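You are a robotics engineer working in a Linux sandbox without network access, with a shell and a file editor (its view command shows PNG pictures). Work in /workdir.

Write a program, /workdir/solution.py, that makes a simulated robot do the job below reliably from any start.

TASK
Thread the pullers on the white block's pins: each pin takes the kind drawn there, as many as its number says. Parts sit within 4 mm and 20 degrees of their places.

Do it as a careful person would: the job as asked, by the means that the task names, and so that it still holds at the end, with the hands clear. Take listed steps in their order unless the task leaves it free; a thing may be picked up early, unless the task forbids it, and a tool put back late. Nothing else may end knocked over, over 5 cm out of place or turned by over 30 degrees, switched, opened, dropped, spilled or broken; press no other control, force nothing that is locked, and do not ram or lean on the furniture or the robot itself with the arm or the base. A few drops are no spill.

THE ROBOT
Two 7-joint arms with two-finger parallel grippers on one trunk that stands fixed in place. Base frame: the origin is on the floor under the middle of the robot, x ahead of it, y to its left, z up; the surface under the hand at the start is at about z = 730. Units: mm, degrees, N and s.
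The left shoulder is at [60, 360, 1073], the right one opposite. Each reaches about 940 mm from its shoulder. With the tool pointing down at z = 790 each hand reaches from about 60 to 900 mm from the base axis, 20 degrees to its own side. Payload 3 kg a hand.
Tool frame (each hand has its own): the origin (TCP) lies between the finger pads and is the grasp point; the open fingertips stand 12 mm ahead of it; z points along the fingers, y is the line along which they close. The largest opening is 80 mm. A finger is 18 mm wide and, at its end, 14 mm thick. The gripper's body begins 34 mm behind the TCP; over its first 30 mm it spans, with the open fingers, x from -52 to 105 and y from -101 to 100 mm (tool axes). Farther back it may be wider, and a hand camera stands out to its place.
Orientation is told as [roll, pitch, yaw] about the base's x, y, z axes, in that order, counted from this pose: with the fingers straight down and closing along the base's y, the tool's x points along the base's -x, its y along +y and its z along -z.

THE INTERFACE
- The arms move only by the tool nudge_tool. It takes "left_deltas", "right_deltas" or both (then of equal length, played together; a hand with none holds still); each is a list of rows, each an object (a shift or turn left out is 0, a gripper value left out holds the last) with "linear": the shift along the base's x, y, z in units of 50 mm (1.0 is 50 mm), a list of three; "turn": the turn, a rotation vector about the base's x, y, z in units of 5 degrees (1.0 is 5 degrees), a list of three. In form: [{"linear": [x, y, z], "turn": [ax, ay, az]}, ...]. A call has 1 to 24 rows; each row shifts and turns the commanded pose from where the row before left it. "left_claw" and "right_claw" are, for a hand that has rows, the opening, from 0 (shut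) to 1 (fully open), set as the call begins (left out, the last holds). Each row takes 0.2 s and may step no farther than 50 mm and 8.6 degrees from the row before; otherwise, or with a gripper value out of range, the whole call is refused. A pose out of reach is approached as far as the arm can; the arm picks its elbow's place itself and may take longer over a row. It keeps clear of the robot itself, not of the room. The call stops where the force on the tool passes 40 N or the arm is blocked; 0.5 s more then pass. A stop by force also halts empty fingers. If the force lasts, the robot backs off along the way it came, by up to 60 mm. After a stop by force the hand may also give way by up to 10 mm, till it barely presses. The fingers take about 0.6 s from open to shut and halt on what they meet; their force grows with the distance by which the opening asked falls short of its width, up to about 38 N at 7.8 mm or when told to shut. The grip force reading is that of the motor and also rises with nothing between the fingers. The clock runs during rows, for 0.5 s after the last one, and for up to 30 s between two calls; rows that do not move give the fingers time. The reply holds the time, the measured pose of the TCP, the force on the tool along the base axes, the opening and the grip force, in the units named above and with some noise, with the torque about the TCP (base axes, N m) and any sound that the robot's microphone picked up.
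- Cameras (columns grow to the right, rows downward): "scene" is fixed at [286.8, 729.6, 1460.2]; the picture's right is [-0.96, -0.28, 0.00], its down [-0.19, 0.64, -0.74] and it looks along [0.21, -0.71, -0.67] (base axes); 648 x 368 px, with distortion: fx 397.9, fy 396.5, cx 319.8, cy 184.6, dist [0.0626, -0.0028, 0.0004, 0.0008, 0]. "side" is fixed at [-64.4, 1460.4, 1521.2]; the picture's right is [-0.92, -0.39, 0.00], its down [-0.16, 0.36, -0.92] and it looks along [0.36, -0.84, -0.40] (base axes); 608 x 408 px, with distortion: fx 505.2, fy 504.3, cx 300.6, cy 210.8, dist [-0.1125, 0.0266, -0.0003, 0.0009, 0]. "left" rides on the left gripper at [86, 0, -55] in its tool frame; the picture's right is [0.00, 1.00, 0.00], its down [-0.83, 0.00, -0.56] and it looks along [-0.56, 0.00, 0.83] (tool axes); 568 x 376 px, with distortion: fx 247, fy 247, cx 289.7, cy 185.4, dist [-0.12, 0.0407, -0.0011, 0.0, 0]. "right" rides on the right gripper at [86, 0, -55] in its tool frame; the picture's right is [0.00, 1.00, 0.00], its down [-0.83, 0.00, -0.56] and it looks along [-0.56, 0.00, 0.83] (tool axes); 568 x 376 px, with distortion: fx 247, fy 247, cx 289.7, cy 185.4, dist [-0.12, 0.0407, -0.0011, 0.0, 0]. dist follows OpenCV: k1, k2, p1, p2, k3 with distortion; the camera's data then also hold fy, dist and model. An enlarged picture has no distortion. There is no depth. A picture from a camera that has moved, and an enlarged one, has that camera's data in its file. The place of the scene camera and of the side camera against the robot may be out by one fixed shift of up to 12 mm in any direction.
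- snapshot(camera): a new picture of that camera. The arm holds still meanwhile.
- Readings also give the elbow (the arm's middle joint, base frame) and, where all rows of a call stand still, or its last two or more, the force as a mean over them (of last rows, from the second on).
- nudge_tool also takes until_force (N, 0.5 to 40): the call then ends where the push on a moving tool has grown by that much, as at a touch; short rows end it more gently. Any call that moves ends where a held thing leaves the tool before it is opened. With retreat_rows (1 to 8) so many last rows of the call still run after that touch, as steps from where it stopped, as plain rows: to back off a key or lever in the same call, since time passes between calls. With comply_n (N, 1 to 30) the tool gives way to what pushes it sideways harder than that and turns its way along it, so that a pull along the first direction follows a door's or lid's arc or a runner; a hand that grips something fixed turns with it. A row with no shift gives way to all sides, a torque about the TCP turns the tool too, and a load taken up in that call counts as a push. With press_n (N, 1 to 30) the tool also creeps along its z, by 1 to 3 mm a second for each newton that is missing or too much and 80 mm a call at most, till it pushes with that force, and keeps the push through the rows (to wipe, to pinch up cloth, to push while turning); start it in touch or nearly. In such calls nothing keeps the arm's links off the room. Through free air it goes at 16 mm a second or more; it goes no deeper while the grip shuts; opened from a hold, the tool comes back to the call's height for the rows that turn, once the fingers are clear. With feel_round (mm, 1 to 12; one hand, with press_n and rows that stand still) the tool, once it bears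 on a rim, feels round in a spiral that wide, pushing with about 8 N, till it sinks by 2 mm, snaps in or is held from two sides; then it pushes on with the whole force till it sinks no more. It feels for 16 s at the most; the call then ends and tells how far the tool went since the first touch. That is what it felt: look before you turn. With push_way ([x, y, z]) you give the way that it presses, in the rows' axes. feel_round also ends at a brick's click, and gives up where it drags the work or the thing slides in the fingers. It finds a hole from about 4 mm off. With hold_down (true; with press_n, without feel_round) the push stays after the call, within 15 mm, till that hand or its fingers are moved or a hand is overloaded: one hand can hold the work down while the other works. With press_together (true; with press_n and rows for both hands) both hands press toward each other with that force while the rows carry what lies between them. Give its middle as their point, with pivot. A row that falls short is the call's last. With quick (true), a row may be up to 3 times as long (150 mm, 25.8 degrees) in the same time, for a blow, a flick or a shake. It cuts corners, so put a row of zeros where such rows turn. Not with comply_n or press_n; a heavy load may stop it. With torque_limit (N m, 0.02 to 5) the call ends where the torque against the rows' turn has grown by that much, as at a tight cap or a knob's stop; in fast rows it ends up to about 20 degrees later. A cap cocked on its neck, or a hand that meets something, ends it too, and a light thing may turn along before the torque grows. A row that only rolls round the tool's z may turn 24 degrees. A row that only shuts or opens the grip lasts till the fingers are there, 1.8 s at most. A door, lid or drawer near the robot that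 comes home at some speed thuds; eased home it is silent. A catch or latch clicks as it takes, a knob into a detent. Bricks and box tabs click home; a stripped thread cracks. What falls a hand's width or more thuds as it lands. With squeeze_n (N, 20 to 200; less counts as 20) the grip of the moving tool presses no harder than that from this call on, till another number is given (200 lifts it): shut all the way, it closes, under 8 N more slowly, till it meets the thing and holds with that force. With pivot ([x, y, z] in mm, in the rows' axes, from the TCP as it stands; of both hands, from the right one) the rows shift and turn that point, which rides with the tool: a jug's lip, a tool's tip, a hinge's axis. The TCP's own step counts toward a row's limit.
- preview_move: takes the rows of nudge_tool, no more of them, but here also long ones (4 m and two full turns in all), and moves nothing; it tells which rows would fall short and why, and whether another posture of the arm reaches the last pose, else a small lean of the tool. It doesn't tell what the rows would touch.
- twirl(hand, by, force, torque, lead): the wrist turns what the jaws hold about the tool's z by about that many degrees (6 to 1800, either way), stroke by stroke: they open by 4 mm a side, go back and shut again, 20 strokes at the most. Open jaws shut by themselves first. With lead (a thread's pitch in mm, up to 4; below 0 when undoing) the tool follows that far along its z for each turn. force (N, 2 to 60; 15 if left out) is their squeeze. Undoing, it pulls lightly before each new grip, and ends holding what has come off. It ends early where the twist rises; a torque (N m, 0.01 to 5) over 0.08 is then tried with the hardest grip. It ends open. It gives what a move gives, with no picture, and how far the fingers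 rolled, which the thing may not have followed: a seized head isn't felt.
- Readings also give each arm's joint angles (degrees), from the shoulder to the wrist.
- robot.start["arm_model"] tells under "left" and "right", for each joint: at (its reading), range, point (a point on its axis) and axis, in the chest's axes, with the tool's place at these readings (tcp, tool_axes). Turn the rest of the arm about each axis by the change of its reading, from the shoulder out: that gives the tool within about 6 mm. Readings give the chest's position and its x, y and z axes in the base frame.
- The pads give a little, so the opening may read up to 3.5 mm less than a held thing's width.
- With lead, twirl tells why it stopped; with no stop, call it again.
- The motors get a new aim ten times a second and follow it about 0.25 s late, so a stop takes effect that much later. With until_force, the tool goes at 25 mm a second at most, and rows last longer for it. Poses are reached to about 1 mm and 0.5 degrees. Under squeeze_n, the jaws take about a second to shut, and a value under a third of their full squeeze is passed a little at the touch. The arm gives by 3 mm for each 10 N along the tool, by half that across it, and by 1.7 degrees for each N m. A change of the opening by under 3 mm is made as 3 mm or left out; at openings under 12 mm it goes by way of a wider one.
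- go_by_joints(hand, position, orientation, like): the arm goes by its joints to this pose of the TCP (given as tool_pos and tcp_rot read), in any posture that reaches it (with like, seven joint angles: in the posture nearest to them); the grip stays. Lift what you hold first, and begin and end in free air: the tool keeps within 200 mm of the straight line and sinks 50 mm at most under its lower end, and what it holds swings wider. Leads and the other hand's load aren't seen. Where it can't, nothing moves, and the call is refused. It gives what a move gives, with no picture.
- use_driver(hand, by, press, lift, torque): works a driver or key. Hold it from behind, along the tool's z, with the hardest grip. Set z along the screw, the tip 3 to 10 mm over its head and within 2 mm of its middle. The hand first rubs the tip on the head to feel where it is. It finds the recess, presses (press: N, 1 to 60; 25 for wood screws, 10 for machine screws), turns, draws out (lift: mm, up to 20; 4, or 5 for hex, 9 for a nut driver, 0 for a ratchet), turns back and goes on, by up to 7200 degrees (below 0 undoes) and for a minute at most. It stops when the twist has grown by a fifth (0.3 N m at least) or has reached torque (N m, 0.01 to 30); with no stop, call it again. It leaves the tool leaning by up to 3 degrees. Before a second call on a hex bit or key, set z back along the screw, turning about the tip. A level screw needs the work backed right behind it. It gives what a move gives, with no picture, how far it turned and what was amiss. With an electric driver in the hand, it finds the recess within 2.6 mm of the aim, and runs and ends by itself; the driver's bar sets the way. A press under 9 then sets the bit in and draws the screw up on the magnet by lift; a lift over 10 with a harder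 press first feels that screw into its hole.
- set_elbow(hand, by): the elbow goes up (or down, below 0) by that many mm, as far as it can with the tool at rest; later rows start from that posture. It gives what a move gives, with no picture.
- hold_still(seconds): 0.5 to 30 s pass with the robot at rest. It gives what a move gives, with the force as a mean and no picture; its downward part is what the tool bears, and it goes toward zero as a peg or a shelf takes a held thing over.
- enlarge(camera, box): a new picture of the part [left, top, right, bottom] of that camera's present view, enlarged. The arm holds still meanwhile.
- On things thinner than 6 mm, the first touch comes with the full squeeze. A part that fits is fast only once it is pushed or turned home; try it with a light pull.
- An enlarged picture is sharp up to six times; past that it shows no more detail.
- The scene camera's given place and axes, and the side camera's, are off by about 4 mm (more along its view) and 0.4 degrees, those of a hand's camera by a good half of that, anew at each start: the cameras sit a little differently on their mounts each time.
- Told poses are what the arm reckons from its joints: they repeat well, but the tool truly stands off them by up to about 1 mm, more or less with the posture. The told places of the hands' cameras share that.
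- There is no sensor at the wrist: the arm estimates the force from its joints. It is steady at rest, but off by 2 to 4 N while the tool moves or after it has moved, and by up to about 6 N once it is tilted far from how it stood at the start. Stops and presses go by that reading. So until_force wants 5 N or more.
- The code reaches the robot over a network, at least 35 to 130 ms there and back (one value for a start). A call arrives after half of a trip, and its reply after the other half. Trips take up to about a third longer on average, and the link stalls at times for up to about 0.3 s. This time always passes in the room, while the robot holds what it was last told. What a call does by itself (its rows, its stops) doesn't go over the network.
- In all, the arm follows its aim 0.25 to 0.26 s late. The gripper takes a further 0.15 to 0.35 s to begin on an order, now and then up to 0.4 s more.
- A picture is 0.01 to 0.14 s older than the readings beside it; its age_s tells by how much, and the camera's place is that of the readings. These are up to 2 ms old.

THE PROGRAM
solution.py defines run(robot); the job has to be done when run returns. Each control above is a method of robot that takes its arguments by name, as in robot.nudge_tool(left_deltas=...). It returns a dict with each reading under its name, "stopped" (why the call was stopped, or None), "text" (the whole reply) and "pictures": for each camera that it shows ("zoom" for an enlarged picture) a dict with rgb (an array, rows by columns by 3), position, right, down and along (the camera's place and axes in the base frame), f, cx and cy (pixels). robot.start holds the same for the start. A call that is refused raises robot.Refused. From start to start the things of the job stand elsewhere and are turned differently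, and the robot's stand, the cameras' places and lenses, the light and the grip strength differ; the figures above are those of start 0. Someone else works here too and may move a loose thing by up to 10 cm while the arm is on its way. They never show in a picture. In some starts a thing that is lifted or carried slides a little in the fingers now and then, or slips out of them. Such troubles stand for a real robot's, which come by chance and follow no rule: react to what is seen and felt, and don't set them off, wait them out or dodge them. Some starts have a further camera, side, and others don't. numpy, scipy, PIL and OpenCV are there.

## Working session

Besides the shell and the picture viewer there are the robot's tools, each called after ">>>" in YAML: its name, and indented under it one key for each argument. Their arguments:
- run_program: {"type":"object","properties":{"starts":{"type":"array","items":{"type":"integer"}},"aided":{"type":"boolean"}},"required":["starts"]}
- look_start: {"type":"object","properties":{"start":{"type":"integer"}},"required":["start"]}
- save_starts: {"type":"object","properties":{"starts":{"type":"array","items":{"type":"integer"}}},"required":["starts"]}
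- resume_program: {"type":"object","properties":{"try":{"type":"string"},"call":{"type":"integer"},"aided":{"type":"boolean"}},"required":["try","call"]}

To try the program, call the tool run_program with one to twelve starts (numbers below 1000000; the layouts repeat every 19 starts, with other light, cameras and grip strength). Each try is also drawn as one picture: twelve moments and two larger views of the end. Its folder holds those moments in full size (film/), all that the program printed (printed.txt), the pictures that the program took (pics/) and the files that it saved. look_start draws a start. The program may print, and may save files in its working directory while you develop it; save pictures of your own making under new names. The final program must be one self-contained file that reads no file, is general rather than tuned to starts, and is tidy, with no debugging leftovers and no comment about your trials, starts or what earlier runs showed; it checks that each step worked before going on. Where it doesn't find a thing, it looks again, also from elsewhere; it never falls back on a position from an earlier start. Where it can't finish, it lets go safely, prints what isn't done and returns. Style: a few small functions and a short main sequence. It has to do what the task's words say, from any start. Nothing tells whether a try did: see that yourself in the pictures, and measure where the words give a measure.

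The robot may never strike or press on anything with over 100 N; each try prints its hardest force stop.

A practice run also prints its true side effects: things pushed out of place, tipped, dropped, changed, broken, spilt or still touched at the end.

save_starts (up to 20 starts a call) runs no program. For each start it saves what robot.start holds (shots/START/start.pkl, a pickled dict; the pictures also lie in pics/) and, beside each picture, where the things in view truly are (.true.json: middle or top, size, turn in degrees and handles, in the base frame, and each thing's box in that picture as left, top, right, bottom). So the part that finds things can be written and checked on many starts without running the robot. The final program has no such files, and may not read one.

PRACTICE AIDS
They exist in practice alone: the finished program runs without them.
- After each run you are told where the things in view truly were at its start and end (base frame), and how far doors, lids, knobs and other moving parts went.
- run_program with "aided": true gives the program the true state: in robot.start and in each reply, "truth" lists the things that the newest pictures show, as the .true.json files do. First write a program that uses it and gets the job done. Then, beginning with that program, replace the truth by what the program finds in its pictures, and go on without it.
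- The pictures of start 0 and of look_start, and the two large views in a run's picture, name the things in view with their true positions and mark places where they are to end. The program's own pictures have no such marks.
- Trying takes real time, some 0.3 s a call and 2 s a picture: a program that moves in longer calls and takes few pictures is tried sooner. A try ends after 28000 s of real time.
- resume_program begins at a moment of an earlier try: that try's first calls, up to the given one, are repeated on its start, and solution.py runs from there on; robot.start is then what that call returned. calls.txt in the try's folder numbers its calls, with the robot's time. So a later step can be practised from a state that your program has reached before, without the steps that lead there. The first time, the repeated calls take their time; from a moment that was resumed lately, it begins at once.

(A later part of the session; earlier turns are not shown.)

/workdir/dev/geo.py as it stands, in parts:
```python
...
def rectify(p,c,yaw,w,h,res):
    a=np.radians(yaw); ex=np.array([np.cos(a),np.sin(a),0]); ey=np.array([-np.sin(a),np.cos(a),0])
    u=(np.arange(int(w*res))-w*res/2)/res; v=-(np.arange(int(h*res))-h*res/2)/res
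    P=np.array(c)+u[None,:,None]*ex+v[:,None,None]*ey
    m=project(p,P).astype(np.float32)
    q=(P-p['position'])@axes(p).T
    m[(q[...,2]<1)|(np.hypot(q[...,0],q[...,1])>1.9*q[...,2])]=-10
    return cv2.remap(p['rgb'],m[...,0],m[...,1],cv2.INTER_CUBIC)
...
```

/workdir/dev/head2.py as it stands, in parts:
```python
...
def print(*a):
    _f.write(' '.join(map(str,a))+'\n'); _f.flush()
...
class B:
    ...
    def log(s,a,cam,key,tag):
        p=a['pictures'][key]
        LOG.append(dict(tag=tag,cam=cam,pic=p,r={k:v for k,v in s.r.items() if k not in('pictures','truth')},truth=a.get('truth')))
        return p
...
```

>>> run_program:
  starts: [10,11,12,13,14,15,16,17,18]
  aided: true

```text
start 10: the program ran to its end; ended at 79 s after 59 calls; force stops 0; side effects: none; picture: runs/006_start10/film.png
truly, at the start (base frame, mm): ribbed bag puller middle [740.0, 138.0, 745.0], turned 104.0 degrees; ribbed bag puller middle [548.0, 154.0, 745.0], turned -131.0 degrees; ribbed bag puller middle [426.0, -369.0, 732.0], turned -91.0 degrees; ribbed bag puller middle [597.0, 315.0, 745.0], turned -162.0 degrees; ribbed bag puller middle [520.0, -297.0, 745.0], turned -98.0 degrees; ribbed bag puller middle [715.0, -414.0, 745.0], turned -97.0 degrees; ribbed bag puller middle [790.0, 183.0, 737.0], turned -10.0 degrees; ribbed bag puller middle [785.0, -62.0, 738.0], turned -133.0 degrees; teardrop bag puller middle [501.0, -11.0, 741.0], turned -146.0 degrees; teardrop bag puller middle [477.0, -201.0, 741.0], turned -3.0 degrees; teardrop bag puller middle [777.0, -176.0, 740.0], turned 56.0 degrees; teardrop bag puller middle [607.0, 235.0, 745.0], turned 165.0 degrees; teardrop bag puller middle [500.0, -122.0, 741.0], turned -148.0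 degrees; teardrop bag puller middle [421.0, -13.0, 732.0], turned -68.0 degrees; long bag puller middle [727.0, -329.0, 745.0], turned 82.0 degrees; long bag puller middle [532.0, -421.0, 745.0], turned 84.0 degrees
truly, at the end (base frame, mm): ribbed bag puller middle [740.0, 138.0, 745.0], turned 104.0 degrees; ribbed bag puller middle [548.0, 154.0, 745.0], turned -131.0 degrees; ribbed bag puller middle [426.0, -369.0, 732.0], turned -91.0 degrees; ribbed bag puller middle [597.0, 315.0, 745.0], turned -162.0 degrees; ribbed bag puller middle [520.0, -297.0, 745.0], turned -98.0 degrees; ribbed bag puller middle [715.0, -414.0, 745.0], turned -97.0 degrees; ribbed bag puller middle [790.0, 183.0, 737.0], turned -10.0 degrees; ribbed bag puller middle [785.0, -62.0, 738.0], turned -133.0 degrees; teardrop bag puller middle [501.0, -11.0, 741.0], turned -146.0 degrees; teardrop bag puller middle [477.0, -201.0, 741.0], turned -3.0 degrees; teardrop bag puller middle [777.0, -176.0, 740.0], turned 56.0 degrees; teardrop bag puller middle [607.0, 235.0, 745.0], turned 165.0 degrees; teardrop bag puller middle [500.0, -122.0, 741.0], turned -148.0 degrees; teardrop bag puller middle [421.0, -13.0, 732.0], turned -68.0 degrees; long bag puller middle [727.0, -329.0, 745.0], turned 82.0 degrees; long bag puller middle [532.0, -421.0, 745.0], turned 84.0 degrees

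start 11: the program ran to its end; ended at 71 s after 59 calls; force stops 0; side effects: none; picture: runs/006_start11/film.png
truly, at the start (base frame, mm): ribbed bag puller middle [843.0, 178.0, 732.0], turned -157.0 degrees; ribbed bag puller middle [626.0, 128.0, 745.0], turned 14.0 degrees; ribbed bag puller middle [619.0, -454.0, 745.0], turned -18.0 degrees; ribbed bag puller middle [577.0, 290.0, 745.0], turned 110.0 degrees; ribbed bag puller middle [762.0, -515.0, 732.0], turned 27.0 degrees; ribbed bag puller middle [832.0, -314.0, 732.0], turned 80.0 degrees; ribbed bag puller middle [762.0, 299.0, 745.0], turned -168.0 degrees; ribbed bag puller middle [712.0, -364.0, 745.0], turned -16.0 degrees; teardrop bag puller middle [497.0, -98.0, 741.0], turned -164.0 degrees; teardrop bag puller middle [488.0, -421.0, 745.0], turned 90.0 degrees; teardrop bag puller middle [833.0, -193.0, 732.0], turned 151.0 degrees; teardrop bag puller middle [543.0, 356.0, 739.0], turned 7.0 degrees; teardrop bag puller middle [626.0, 248.0, 745.0], turned 77.0 degrees; teardrop bag puller middle [512.0, 64.0, 741.0], turned 11.0 degrees; long bag puller middle [757.0, -329.0, 745.0], turned 82.0 degrees; long bag puller middle [562.0, -421.0, 745.0], turned 84.0 degrees
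truly, at the end (base frame, mm): ribbed bag puller middle [843.0, 178.0, 732.0], turned -157.0 degrees; ribbed bag puller middle [626.0, 128.0, 745.0], turned 14.0 degrees; ribbed bag puller middle [619.0, -454.0, 745.0], turned -18.0 degrees; ribbed bag puller middle [577.0, 290.0, 745.0], turned 110.0 degrees; ribbed bag puller middle [762.0, -515.0, 732.0], turned 27.0 degrees; ribbed bag puller middle [832.0, -314.0, 732.0], turned 80.0 degrees; ribbed bag puller middle [762.0, 299.0, 745.0], turned -168.0 degrees; ribbed bag puller middle [712.0, -364.0, 745.0], turned -16.0 degrees; teardrop bag puller middle [497.0, -98.0, 741.0], turned -164.0 degrees; teardrop bag puller middle [488.0, -421.0, 745.0], turned 90.0 degrees; teardrop bag puller middle [833.0, -193.0, 732.0], turned 151.0 degrees; teardrop bag puller middle [543.0, 356.0, 739.0], turned 7.0 degrees; teardrop bag puller middle [626.0, 248.0, 745.0], turned 77.0 degrees; teardrop bag puller middle [512.0, 64.0, 741.0], turned 11.0 degrees; long bag puller middle [757.0, -329.0, 745.0], turned 82.0 degrees; long bag puller middle [562.0, -421.0, 745.0], turned 84.0 degrees

start 12: the program ran to its end; ended at 75 s after 59 calls; force stops 0; side effects: none; picture: runs/006_start12/film.png
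truly, at the start (base frame, mm): ribbed bag puller middle [770.0, -22.0, 741.0], turned -63.0 degrees; ribbed bag puller middle [580.0, 298.0, 745.0], turned -70.0 degrees; ribbed bag puller middle [535.0, -242.0, 745.0], turned -146.0 degrees; ribbed bag puller middle [581.0, 176.0, 745.0], turned 158.0 degrees; ribbed bag puller middle [635.0, -423.0, 745.0], turned 19.0 degrees; ribbed bag puller middle [804.0, -265.0, 732.0], turned 93.0 degrees; ribbed bag puller middle [842.0, 227.0, 732.0], turned -106.0 degrees; ribbed bag puller middle [658.0, -333.0, 745.0], turned 169.0 degrees; teardrop bag puller middle [430.0, 50.0, 739.0], turned -176.0 degrees; teardrop bag puller middle [506.0, -83.0, 741.0], turned -112.0 degrees; teardrop bag puller middle [730.0, -359.0, 745.0], turned 23.0 degrees; teardrop bag puller middle [503.0, 185.0, 745.0], turned -34.0 degrees; teardrop bag puller middle [611.0, 350.0, 745.0], turned -174.0 degrees; teardrop bag puller middle [467.0, 110.0, 741.0], turned 153.0 degrees; long bag puller middle [727.0, -279.0, 745.0], turned 82.0 degrees; long bag puller middle [532.0, -371.0, 745.0], turned 84.0 degrees
truly, at the end (base frame, mm): ribbed bag puller middle [770.0, -22.0, 741.0], turned -63.0 degrees; ribbed bag puller middle [580.0, 298.0, 745.0], turned -70.0 degrees; ribbed bag puller middle [535.0, -242.0, 745.0], turned -146.0 degrees; ribbed bag puller middle [581.0, 176.0, 745.0], turned 158.0 degrees; ribbed bag puller middle [635.0, -423.0, 745.0], turned 19.0 degrees; ribbed bag puller middle [804.0, -265.0, 732.0], turned 93.0 degrees; ribbed bag puller middle [842.0, 227.0, 732.0], turned -106.0 degrees; ribbed bag puller middle [658.0, -333.0, 745.0], turned 169.0 degrees; teardrop bag puller middle [430.0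, 50.0, 739.0], turned -176.0 degrees; teardrop bag puller middle [506.0, -83.0, 741.0], turned -112.0 degrees; teardrop bag puller middle [730.0, -359.0, 745.0], turned 23.0 degrees; teardrop bag puller middle [503.0, 185.0, 745.0], turned -34.0 degrees; teardrop bag puller middle [611.0, 350.0, 745.0], turned -174.0 degrees; teardrop bag puller middle [467.0, 110.0, 741.0], turned 153.0 degrees; long bag puller middle [727.0, -279.0, 745.0], turned 82.0 degrees; long bag puller middle [532.0, -371.0, 745.0], turned 84.0 degrees

start 13: the program ran to its end; ended at 78 s after 59 calls; force stops 0; side effects: none; picture: runs/006_start13/film.png
truly, at the start (base frame, mm): ribbed bag puller middle [786.0, 297.0, 732.0], turned 179.0 degrees; ribbed bag puller middle [450.0, 270.0, 745.0], turned 126.0 degrees; ribbed bag puller middle [580.0, -304.0, 745.0], turned -101.0 degrees; ribbed bag puller middle [524.0, 233.0, 745.0], turned 19.0 degrees; ribbed bag puller middle [529.0, -309.0, 745.0], turned 172.0 degrees; ribbed bag puller middle [749.0, -262.0, 732.0], turned -96.0 degrees; ribbed bag puller middle [733.0, 406.0, 732.0], turned -94.0 degrees; ribbed bag puller middle [710.0, 100.0, 741.0], turned -99.0 degrees; teardrop bag puller middle [416.0, 32.0, 741.0], turned -142.0 degrees; teardrop bag puller middle [445.0, -67.0, 741.0], turned -56.0 degrees; teardrop bag puller middle [628.0, -321.0, 745.0], turned -97.0 degrees; teardrop bag puller middle [516.0, 303.0, 745.0], turned 30.0 degrees; teardrop bag puller middle [519.0, 355.0, 745.0], turned 86.0 degrees; teardrop bag puller middle [401.0, 148.0, 741.0], turned 42.0 degrees; long bag puller middle [677.0, -229.0, 745.0], turned 82.0 degrees; long bag puller middle [482.0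, -321.0, 745.0], turned 84.0 degrees
truly, at the end (base frame, mm): ribbed bag puller middle [786.0, 297.0, 732.0], turned 179.0 degrees; ribbed bag puller middle [450.0, 270.0, 745.0], turned 126.0 degrees; ribbed bag puller middle [580.0, -304.0, 745.0], turned -101.0 degrees; ribbed bag puller middle [524.0, 233.0, 745.0], turned 19.0 degrees; ribbed bag puller middle [529.0, -309.0, 745.0], turned 172.0 degrees; ribbed bag puller middle [749.0, -262.0, 732.0], turned -96.0 degrees; ribbed bag puller middle [733.0, 406.0, 732.0], turned -94.0 degrees; ribbed bag puller middle [710.0, 100.0, 741.0], turned -99.0 degrees; teardrop bag puller middle [416.0, 32.0, 741.0], turned -142.0 degrees; teardrop bag puller middle [445.0, -67.0, 741.0], turned -56.0 degrees; teardrop bag puller middle [628.0, -321.0, 745.0], turned -97.0 degrees; teardrop bag puller middle [516.0, 303.0, 745.0], turned 30.0 degrees; teardrop bag puller middle [519.0, 355.0, 745.0], turned 86.0 degrees; teardrop bag puller middle [401.0, 148.0, 741.0], turned 42.0 degrees; long bag puller middle [677.0, -229.0, 745.0], turned 82.0 degrees; long bag puller middle [482.0, -321.0, 745.0], turned 84.0 degrees

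start 14: the program ran to its end; ended at 81 s after 59 calls; force stops 0; side effects: none; picture: runs/006_start14/film.png
truly, at the start (base frame, mm): ribbed bag puller middle [658.0, 132.0, 745.0], turned -90.0 degrees; ribbed bag puller middle [630.0, 267.0, 745.0], turned -161.0 degrees; ribbed bag puller middle [591.0, -523.0, 745.0], turned -157.0 degrees; ribbed bag puller middle [580.0, 309.0, 732.0], turned -178.0 degrees; ribbed bag puller middle [492.0, -284.0, 741.0], turned 178.0 degrees; ribbed bag puller middle [782.0, -500.0, 732.0], turned -90.0 degrees; ribbed bag puller middle [680.0, 72.0, 745.0], turned 170.0 degrees; ribbed bag puller middle [673.0, -336.0, 745.0], turned 108.0 degrees; teardrop bag puller middle [485.0, 155.0, 745.0], turned -73.0 degrees; teardrop bag puller middle [471.0, -372.0, 745.0], turned -175.0 degrees; teardrop bag puller middle [787.0, -413.0, 732.0], turned 101.0 degrees; teardrop bag puller middle [494.0, -92.0, 741.0], turned -166.0 degrees; teardrop bag puller middle [528.0, 101.0, 745.0], turned 88.0 degrees; teardrop bag puller middle [607.0, 116.0, 745.0], turned 130.0 degrees; long bag puller middle [727.0, -379.0, 745.0], turned 82.0 degrees; long bag puller middle [532.0, -471.0, 745.0], turned 84.0 degrees
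truly, at the end (base frame, mm): ribbed bag puller middle [658.0, 132.0, 745.0], turned -90.0 degrees; ribbed bag puller middle [630.0, 267.0, 745.0], turned -161.0 degrees; ribbed bag puller middle [591.0, -523.0, 745.0], turned -157.0 degrees; ribbed bag puller middle [580.0, 309.0, 732.0], turned -178.0 degrees; ribbed bag puller middle [492.0, -284.0, 741.0], turned 178.0 degrees; ribbed bag puller middle [782.0, -500.0, 732.0], turned -90.0 degrees; ribbed bag puller middle [680.0, 72.0, 745.0], turned 170.0 degrees; ribbed bag puller middle [673.0, -336.0, 745.0], turned 108.0 degrees; teardrop bag puller middle [485.0, 155.0, 745.0], turned -73.0 degrees; teardrop bag puller middle [471.0, -372.0, 745.0], turned -175.0 degrees; teardrop bag puller middle [787.0, -413.0, 732.0], turned 101.0 degrees; teardrop bag puller middle [494.0, -92.0, 741.0], turned -166.0 degrees; teardrop bag puller middle [528.0, 101.0, 745.0], turned 88.0 degrees; teardrop bag puller middle [607.0, 116.0, 745.0], turned 130.0 degrees; long bag puller middle [727.0, -379.0, 745.0], turned 82.0 degrees; long bag puller middle [532.0, -471.0, 745.0], turned 84.0 degrees

start 15: the program ran to its end; ended at 81 s after 59 calls; force stops 0; side effects: none; picture: runs/006_start15/film.png
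truly, at the start (base frame, mm): ribbed bag puller middle [880.0, 367.0, 732.0], turned -114.0 degrees; ribbed bag puller middle [542.0, 150.0, 741.0], turned 32.0 degrees; ribbed bag puller middle [555.0, -56.0, 741.0], turned 47.0 degrees; ribbed bag puller middle [527.0, 252.0, 745.0], turned -139.0 degrees; ribbed bag puller middle [482.0, -130.0, 739.0], turned 114.0 degrees; ribbed bag puller middle [857.0, -344.0, 732.0], turned -129.0 degrees; ribbed bag puller middle [828.0, 111.0, 740.0], turned -51.0 degrees; ribbed bag puller middle [788.0, -362.0, 745.0], turned 179.0 degrees; teardrop bag puller middle [584.0, 384.0, 745.0], turned 49.0 degrees; teardrop bag puller middle [571.0, -199.0, 745.0], turned -97.0 degrees; teardrop bag puller middle [856.0, -202.0, 732.0], turned -169.0 degrees; teardrop bag puller middle [539.0, 72.0, 741.0], turned -55.0 degrees; teardrop bag puller middle [478.0, 404.0, 732.0], turned 99.0 degrees; teardrop bag puller middle [646.0, 296.0, 745.0], turned -167.0 degrees; long bag puller middle [777.0, -229.0, 745.0], turned 82.0 degrees; long bag puller middle [582.0, -321.0, 745.0], turned 84.0 degrees
truly, at the end (base frame, mm): ribbed bag puller middle [880.0, 367.0, 732.0], turned -114.0 degrees; ribbed bag puller middle [542.0, 150.0, 741.0], turned 32.0 degrees; ribbed bag puller middle [555.0, -56.0, 741.0], turned 47.0 degrees; ribbed bag puller middle [527.0, 252.0, 745.0], turned -139.0 degrees; ribbed bag puller middle [482.0, -130.0, 739.0], turned 114.0 degrees; ribbed bag puller middle [857.0, -344.0, 732.0], turned -129.0 degrees; ribbed bag puller middle [828.0, 111.0, 740.0], turned -51.0 degrees; ribbed bag puller middle [788.0, -362.0, 745.0], turned 179.0 degrees; teardrop bag puller middle [584.0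, 384.0, 745.0], turned 49.0 degrees; teardrop bag puller middle [571.0, -199.0, 745.0], turned -97.0 degrees; teardrop bag puller middle [856.0, -202.0, 732.0], turned -169.0 degrees; teardrop bag puller middle [539.0, 72.0, 741.0], turned -55.0 degrees; teardrop bag puller middle [478.0, 404.0, 732.0], turned 99.0 degrees; teardrop bag puller middle [646.0, 296.0, 745.0], turned -167.0 degrees; long bag puller middle [777.0, -229.0, 745.0], turned 82.0 degrees; long bag puller middle [582.0, -321.0, 745.0], turned 84.0 degrees

start 16: the program ran to its end; ended at 83 s after 59 calls; force stops 0; side effects: none; picture: runs/006_start16/film.png
truly, at the start (base frame, mm): ribbed bag puller middle [758.0, 159.0, 732.0], turned 9.0 degrees; ribbed bag puller middle [401.0, 41.0, 741.0], turned -158.0 degrees; ribbed bag puller middle [606.0, -463.0, 745.0], turned -118.0 degrees; ribbed bag puller middle [562.0, 164.0, 745.0], turned -154.0 degrees; ribbed bag puller middle [415.0, -93.0, 741.0], turned 129.0 degrees; ribbed bag puller middle [704.0, -412.0, 745.0], turned 86.0 degrees; ribbed bag puller middle [682.0, 227.0, 745.0], turned -77.0 degrees; ribbed bag puller middle [628.0, -329.0, 745.0], turned -87.0 degrees; teardrop bag puller middle [438.0, -164.0, 741.0], turned -88.0 degrees; teardrop bag puller middle [423.0, -335.0, 745.0], turned 107.0 degrees; teardrop bag puller middle [653.0, -398.0, 745.0], turned 109.0 degrees; teardrop bag puller middle [476.0, 207.0, 745.0], turned 111.0 degrees; teardrop bag puller middle [709.0, 365.0, 737.0], turned -121.0 degrees; teardrop bag puller middle [467.0, 131.0, 745.0], turned 74.0 degrees; long bag puller middle [677.0, -329.0, 745.0], turned 82.0 degrees; long bag puller middle [482.0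, -421.0, 745.0], turned 84.0 degrees
truly, at the end (base frame, mm): ribbed bag puller middle [758.0, 159.0, 732.0], turned 9.0 degrees; ribbed bag puller middle [401.0, 41.0, 741.0], turned -158.0 degrees; ribbed bag puller middle [606.0, -463.0, 745.0], turned -118.0 degrees; ribbed bag puller middle [562.0, 164.0, 745.0], turned -154.0 degrees; ribbed bag puller middle [415.0, -93.0, 741.0], turned 129.0 degrees; ribbed bag puller middle [704.0, -412.0, 745.0], turned 86.0 degrees; ribbed bag puller middle [682.0, 227.0, 745.0], turned -77.0 degrees; ribbed bag puller middle [628.0, -329.0, 745.0], turned -87.0 degrees; teardrop bag puller middle [438.0, -164.0, 741.0], turned -88.0 degrees; teardrop bag puller middle [423.0, -335.0, 745.0], turned 107.0 degrees; teardrop bag puller middle [653.0, -398.0, 745.0], turned 109.0 degrees; teardrop bag puller middle [476.0, 207.0, 745.0], turned 111.0 degrees; teardrop bag puller middle [709.0, 365.0, 737.0], turned -121.0 degrees; teardrop bag puller middle [467.0, 131.0, 745.0], turned 74.0 degrees; long bag puller middle [677.0, -329.0, 745.0], turned 82.0 degrees; long bag puller middle [482.0, -421.0, 745.0], turned 84.0 degrees

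start 17: the program ran to its end; ended at 80 s after 59 calls; force stops 0; side effects: none; picture: runs/006_start17/film.png
truly, at the start (base frame, mm): ribbed bag puller middle [688.0, 284.0, 745.0], turned -71.0 degrees; ribbed bag puller middle [483.0, 466.0, 732.0], turned -150.0 degrees; ribbed bag puller middle [461.0, -23.0, 741.0], turned 113.0 degrees; ribbed bag puller middle [672.0, 457.0, 737.0], turned -180.0 degrees; ribbed bag puller middle [536.0, -414.0, 738.0], turned -72.0 degrees; ribbed bag puller middle [695.0, -359.0, 745.0], turned 89.0 degrees; ribbed bag puller middle [814.0, 264.0, 732.0], turned 109.0 degrees; ribbed bag puller middle [735.0, -122.0, 732.0], turned 106.0 degrees; teardrop bag puller middle [452.0, 182.0, 741.0], turned -87.0 degrees; teardrop bag puller middle [376.0, 26.0, 732.0], turned 85.0 degrees; teardrop bag puller middle [624.0, -211.0, 745.0], turned -53.0 degrees; teardrop bag puller middle [562.0, 414.0, 745.0], turned 80.0 degrees; teardrop bag puller middle [412.0, 125.0, 741.0], turned -2.0 degrees; teardrop bag puller middle [547.0, 227.0, 745.0], turned -160.0 degrees; long bag puller middle [677.0, -229.0, 745.0], turned 82.0 degrees; long bag puller middle [482.0, -321.0, 745.0], turned 84.0 degrees
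truly, at the end (base frame, mm): ribbed bag puller middle [688.0, 284.0, 745.0], turned -71.0 degrees; ribbed bag puller middle [483.0, 466.0, 732.0], turned -150.0 degrees; ribbed bag puller middle [461.0, -23.0, 741.0], turned 113.0 degrees; ribbed bag puller middle [672.0, 457.0, 737.0], turned -180.0 degrees; ribbed bag puller middle [536.0, -414.0, 738.0], turned -72.0 degrees; ribbed bag puller middle [695.0, -359.0, 745.0], turned 89.0 degrees; ribbed bag puller middle [814.0, 264.0, 732.0], turned 109.0 degrees; ribbed bag puller middle [735.0, -122.0, 732.0], turned 106.0 degrees; teardrop bag puller middle [452.0, 182.0, 741.0], turned -87.0 degrees; teardrop bag puller middle [376.0, 26.0, 732.0], turned 85.0 degrees; teardrop bag puller middle [624.0, -211.0, 745.0], turned -53.0 degrees; teardrop bag puller middle [562.0, 414.0, 745.0], turned 80.0 degrees; teardrop bag puller middle [412.0, 125.0, 741.0], turned -2.0 degrees; teardrop bag puller middle [547.0, 227.0, 745.0], turned -160.0 degrees; long bag puller middle [677.0, -229.0, 745.0], turned 82.0 degrees; long bag puller middle [482.0, -321.0, 745.0], turned 84.0 degrees

start 18: the program ran to its end; ended at 79 s after 59 calls; force stops 0; side effects: none; picture: runs/006_start18/film.png
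truly, at the start (base frame, mm): ribbed bag puller middle [760.0, 370.0, 732.0], turned 160.0 degrees; ribbed bag puller middle [499.0, 374.0, 745.0], turned -38.0 degrees; ribbed bag puller middle [481.0, -222.0, 745.0], turned 153.0 degrees; ribbed bag puller middle [470.0, 306.0, 745.0], turned 24.0 degrees; ribbed bag puller middle [454.0, -414.0, 732.0], turned 13.0 degrees; ribbed bag puller middle [755.0, -331.0, 732.0], turned -115.0 degrees; ribbed bag puller middle [652.0, 291.0, 745.0], turned -141.0 degrees; ribbed bag puller middle [679.0, -319.0, 745.0], turned 104.0 degrees; teardrop bag puller middle [516.0, 276.0, 745.0], turned 89.0 degrees; teardrop bag puller middle [451.0, -125.0, 741.0], turned -178.0 degrees; teardrop bag puller middle [745.0, -256.0, 732.0], turned -1.0 degrees; teardrop bag puller middle [463.0, 100.0, 741.0], turned 77.0 degrees; teardrop bag puller middle [427.0, 157.0, 741.0], turned 82.0 degrees; teardrop bag puller middle [410.0, 51.0, 741.0], turned -117.0 degrees; long bag puller middle [677.0, -229.0, 745.0], turned 82.0 degrees; long bag puller middle [482.0, -321.0, 745.0], turned 84.0 degrees
truly, at the end (base frame, mm): ribbed bag puller middle [760.0, 370.0, 732.0], turned 160.0 degrees; ribbed bag puller middle [499.0, 374.0, 745.0], turned -38.0 degrees; ribbed bag puller middle [481.0, -222.0, 745.0], turned 153.0 degrees; ribbed bag puller middle [470.0, 306.0, 745.0], turned 24.0 degrees; ribbed bag puller middle [454.0, -414.0, 732.0], turned 13.0 degrees; ribbed bag puller middle [755.0, -331.0, 732.0], turned -115.0 degrees; ribbed bag puller middle [652.0, 291.0, 745.0], turned -141.0 degrees; ribbed bag puller middle [679.0, -319.0, 745.0], turned 104.0 degrees; teardrop bag puller middle [516.0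, 276.0, 745.0], turned 89.0 degrees; teardrop bag puller middle [451.0, -125.0, 741.0], turned -178.0 degrees; teardrop bag puller middle [745.0, -256.0, 732.0], turned -1.0 degrees; teardrop bag puller middle [463.0, 100.0, 741.0], turned 77.0 degrees; teardrop bag puller middle [427.0, 157.0, 741.0], turned 82.0 degrees; teardrop bag puller middle [410.0, 51.0, 741.0], turned -117.0 degrees; long bag puller middle [677.0, -229.0, 745.0], turned 82.0 degrees; long bag puller middle [482.0, -321.0, 745.0], turned 84.0 degrees
```

```bash
cd /workdir/dev; cat > data.py <<'EOF'
import pickle,glob,numpy as np
def load(s):
    f=sorted(glob.glob(f'/workdir/runs/00[56]_start{s}/log.pkl'))[0]
    L=pickle.load(open(f,'rb'))
    th={}
    for e in L:
        for t in e.get('truth') or []: th[tuple(t['centre'])]=t
    return L,list(th.values())
EOF
python3 -c "
from geo import *
from data import *
M=[]
for s in range(19):
    L,T=load(s); bx,by=L[0]['block']
    print(s,(bx,by),len(T),sorted(t['tilt'] for t in T if t['tilt']))
    w,h,res=1000,560,0.85
    best=np.full((int(h*res),int(w*res)),1e9); out=np.zeros(best.shape+(3,),np.uint8)
    u=(np.arange(int(w*res))-w*res/2)/res; v=-(np.arange(int(h*res))-h*res/2)/res
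    for e in L:
        if e['tag']!='survey': continue
        im=rectify(e['pic'],[bx,by,742],-90,w,h,res)
        d=np.hypot(bx+v[:,None]-e['pic']['position'][0],(by-u[None,:]-e['pic']['position'][1])*.7)
        d[cv2.erode((im.sum(2)>0).astype(np.uint8),np.ones((5,5)))==0]=2e9
        m=d<best; out[m]=im[m]; best[m]=d[m]
    out=(255*(out/255)**.75).astype(np.uint8)
    cv2.putText(out,f'{s} {bx} {by}',(5,25),0,.8,(255,255,0),2)
    for t in T:
        if t['tilt']: cv2.putText(out,str(t['tilt']),(int((by-t['centre'][1]+w/2)*res)+16,int((bx-t['centre'][0]+h/2)*res)),0,.45,(255,0,0),1)
    M.append(out[...,::-1])
M+= [M[0]*0]*5
for g in range(3):
  n=[8,6,6][g]; o=[0,8,14][g]
  cv2.imwrite(f'../v/m{g}.png',np.vstack([np.hstack(M[o+i:o+i+2]) for i in range(0,n,2)]))
"

```

```text
0 (641.0, -75.0) 16 [15]
1 (541.0, -125.0) 16 []
2 (641.0, -25.0) 16 [15, 17, 28]
3 (641.0, -75.0) 16 [17, 24]
4 (641.0, 75.0) 16 [14, 18, 19]
5 (591.0, -25.0) 17 [13, 16]
6 (591.0, 25.0) 17 [15, 21, 27]
7 (591.0, -125.0) 16 [15, 16]
8 (591.0, -25.0) 17 [14, 47]
9 (691.0, -125.0) 16 [17, 17]
10 (641.0, -75.0) 16 [13, 18, 27]
11 (671.0, -75.0) 17 [32]
12 (641.0, -25.0) 16 [19]
13 (591.0, 25.0) 16 []
14 (641.0, -125.0) 16 []
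15 (691.0, 25.0) 16 [23, 27]
16 (591.0, -75.0) 16 [16]
17 (591.0, 25.0) 17 [15, 38]
18 (591.0, 25.0) 17 []
```

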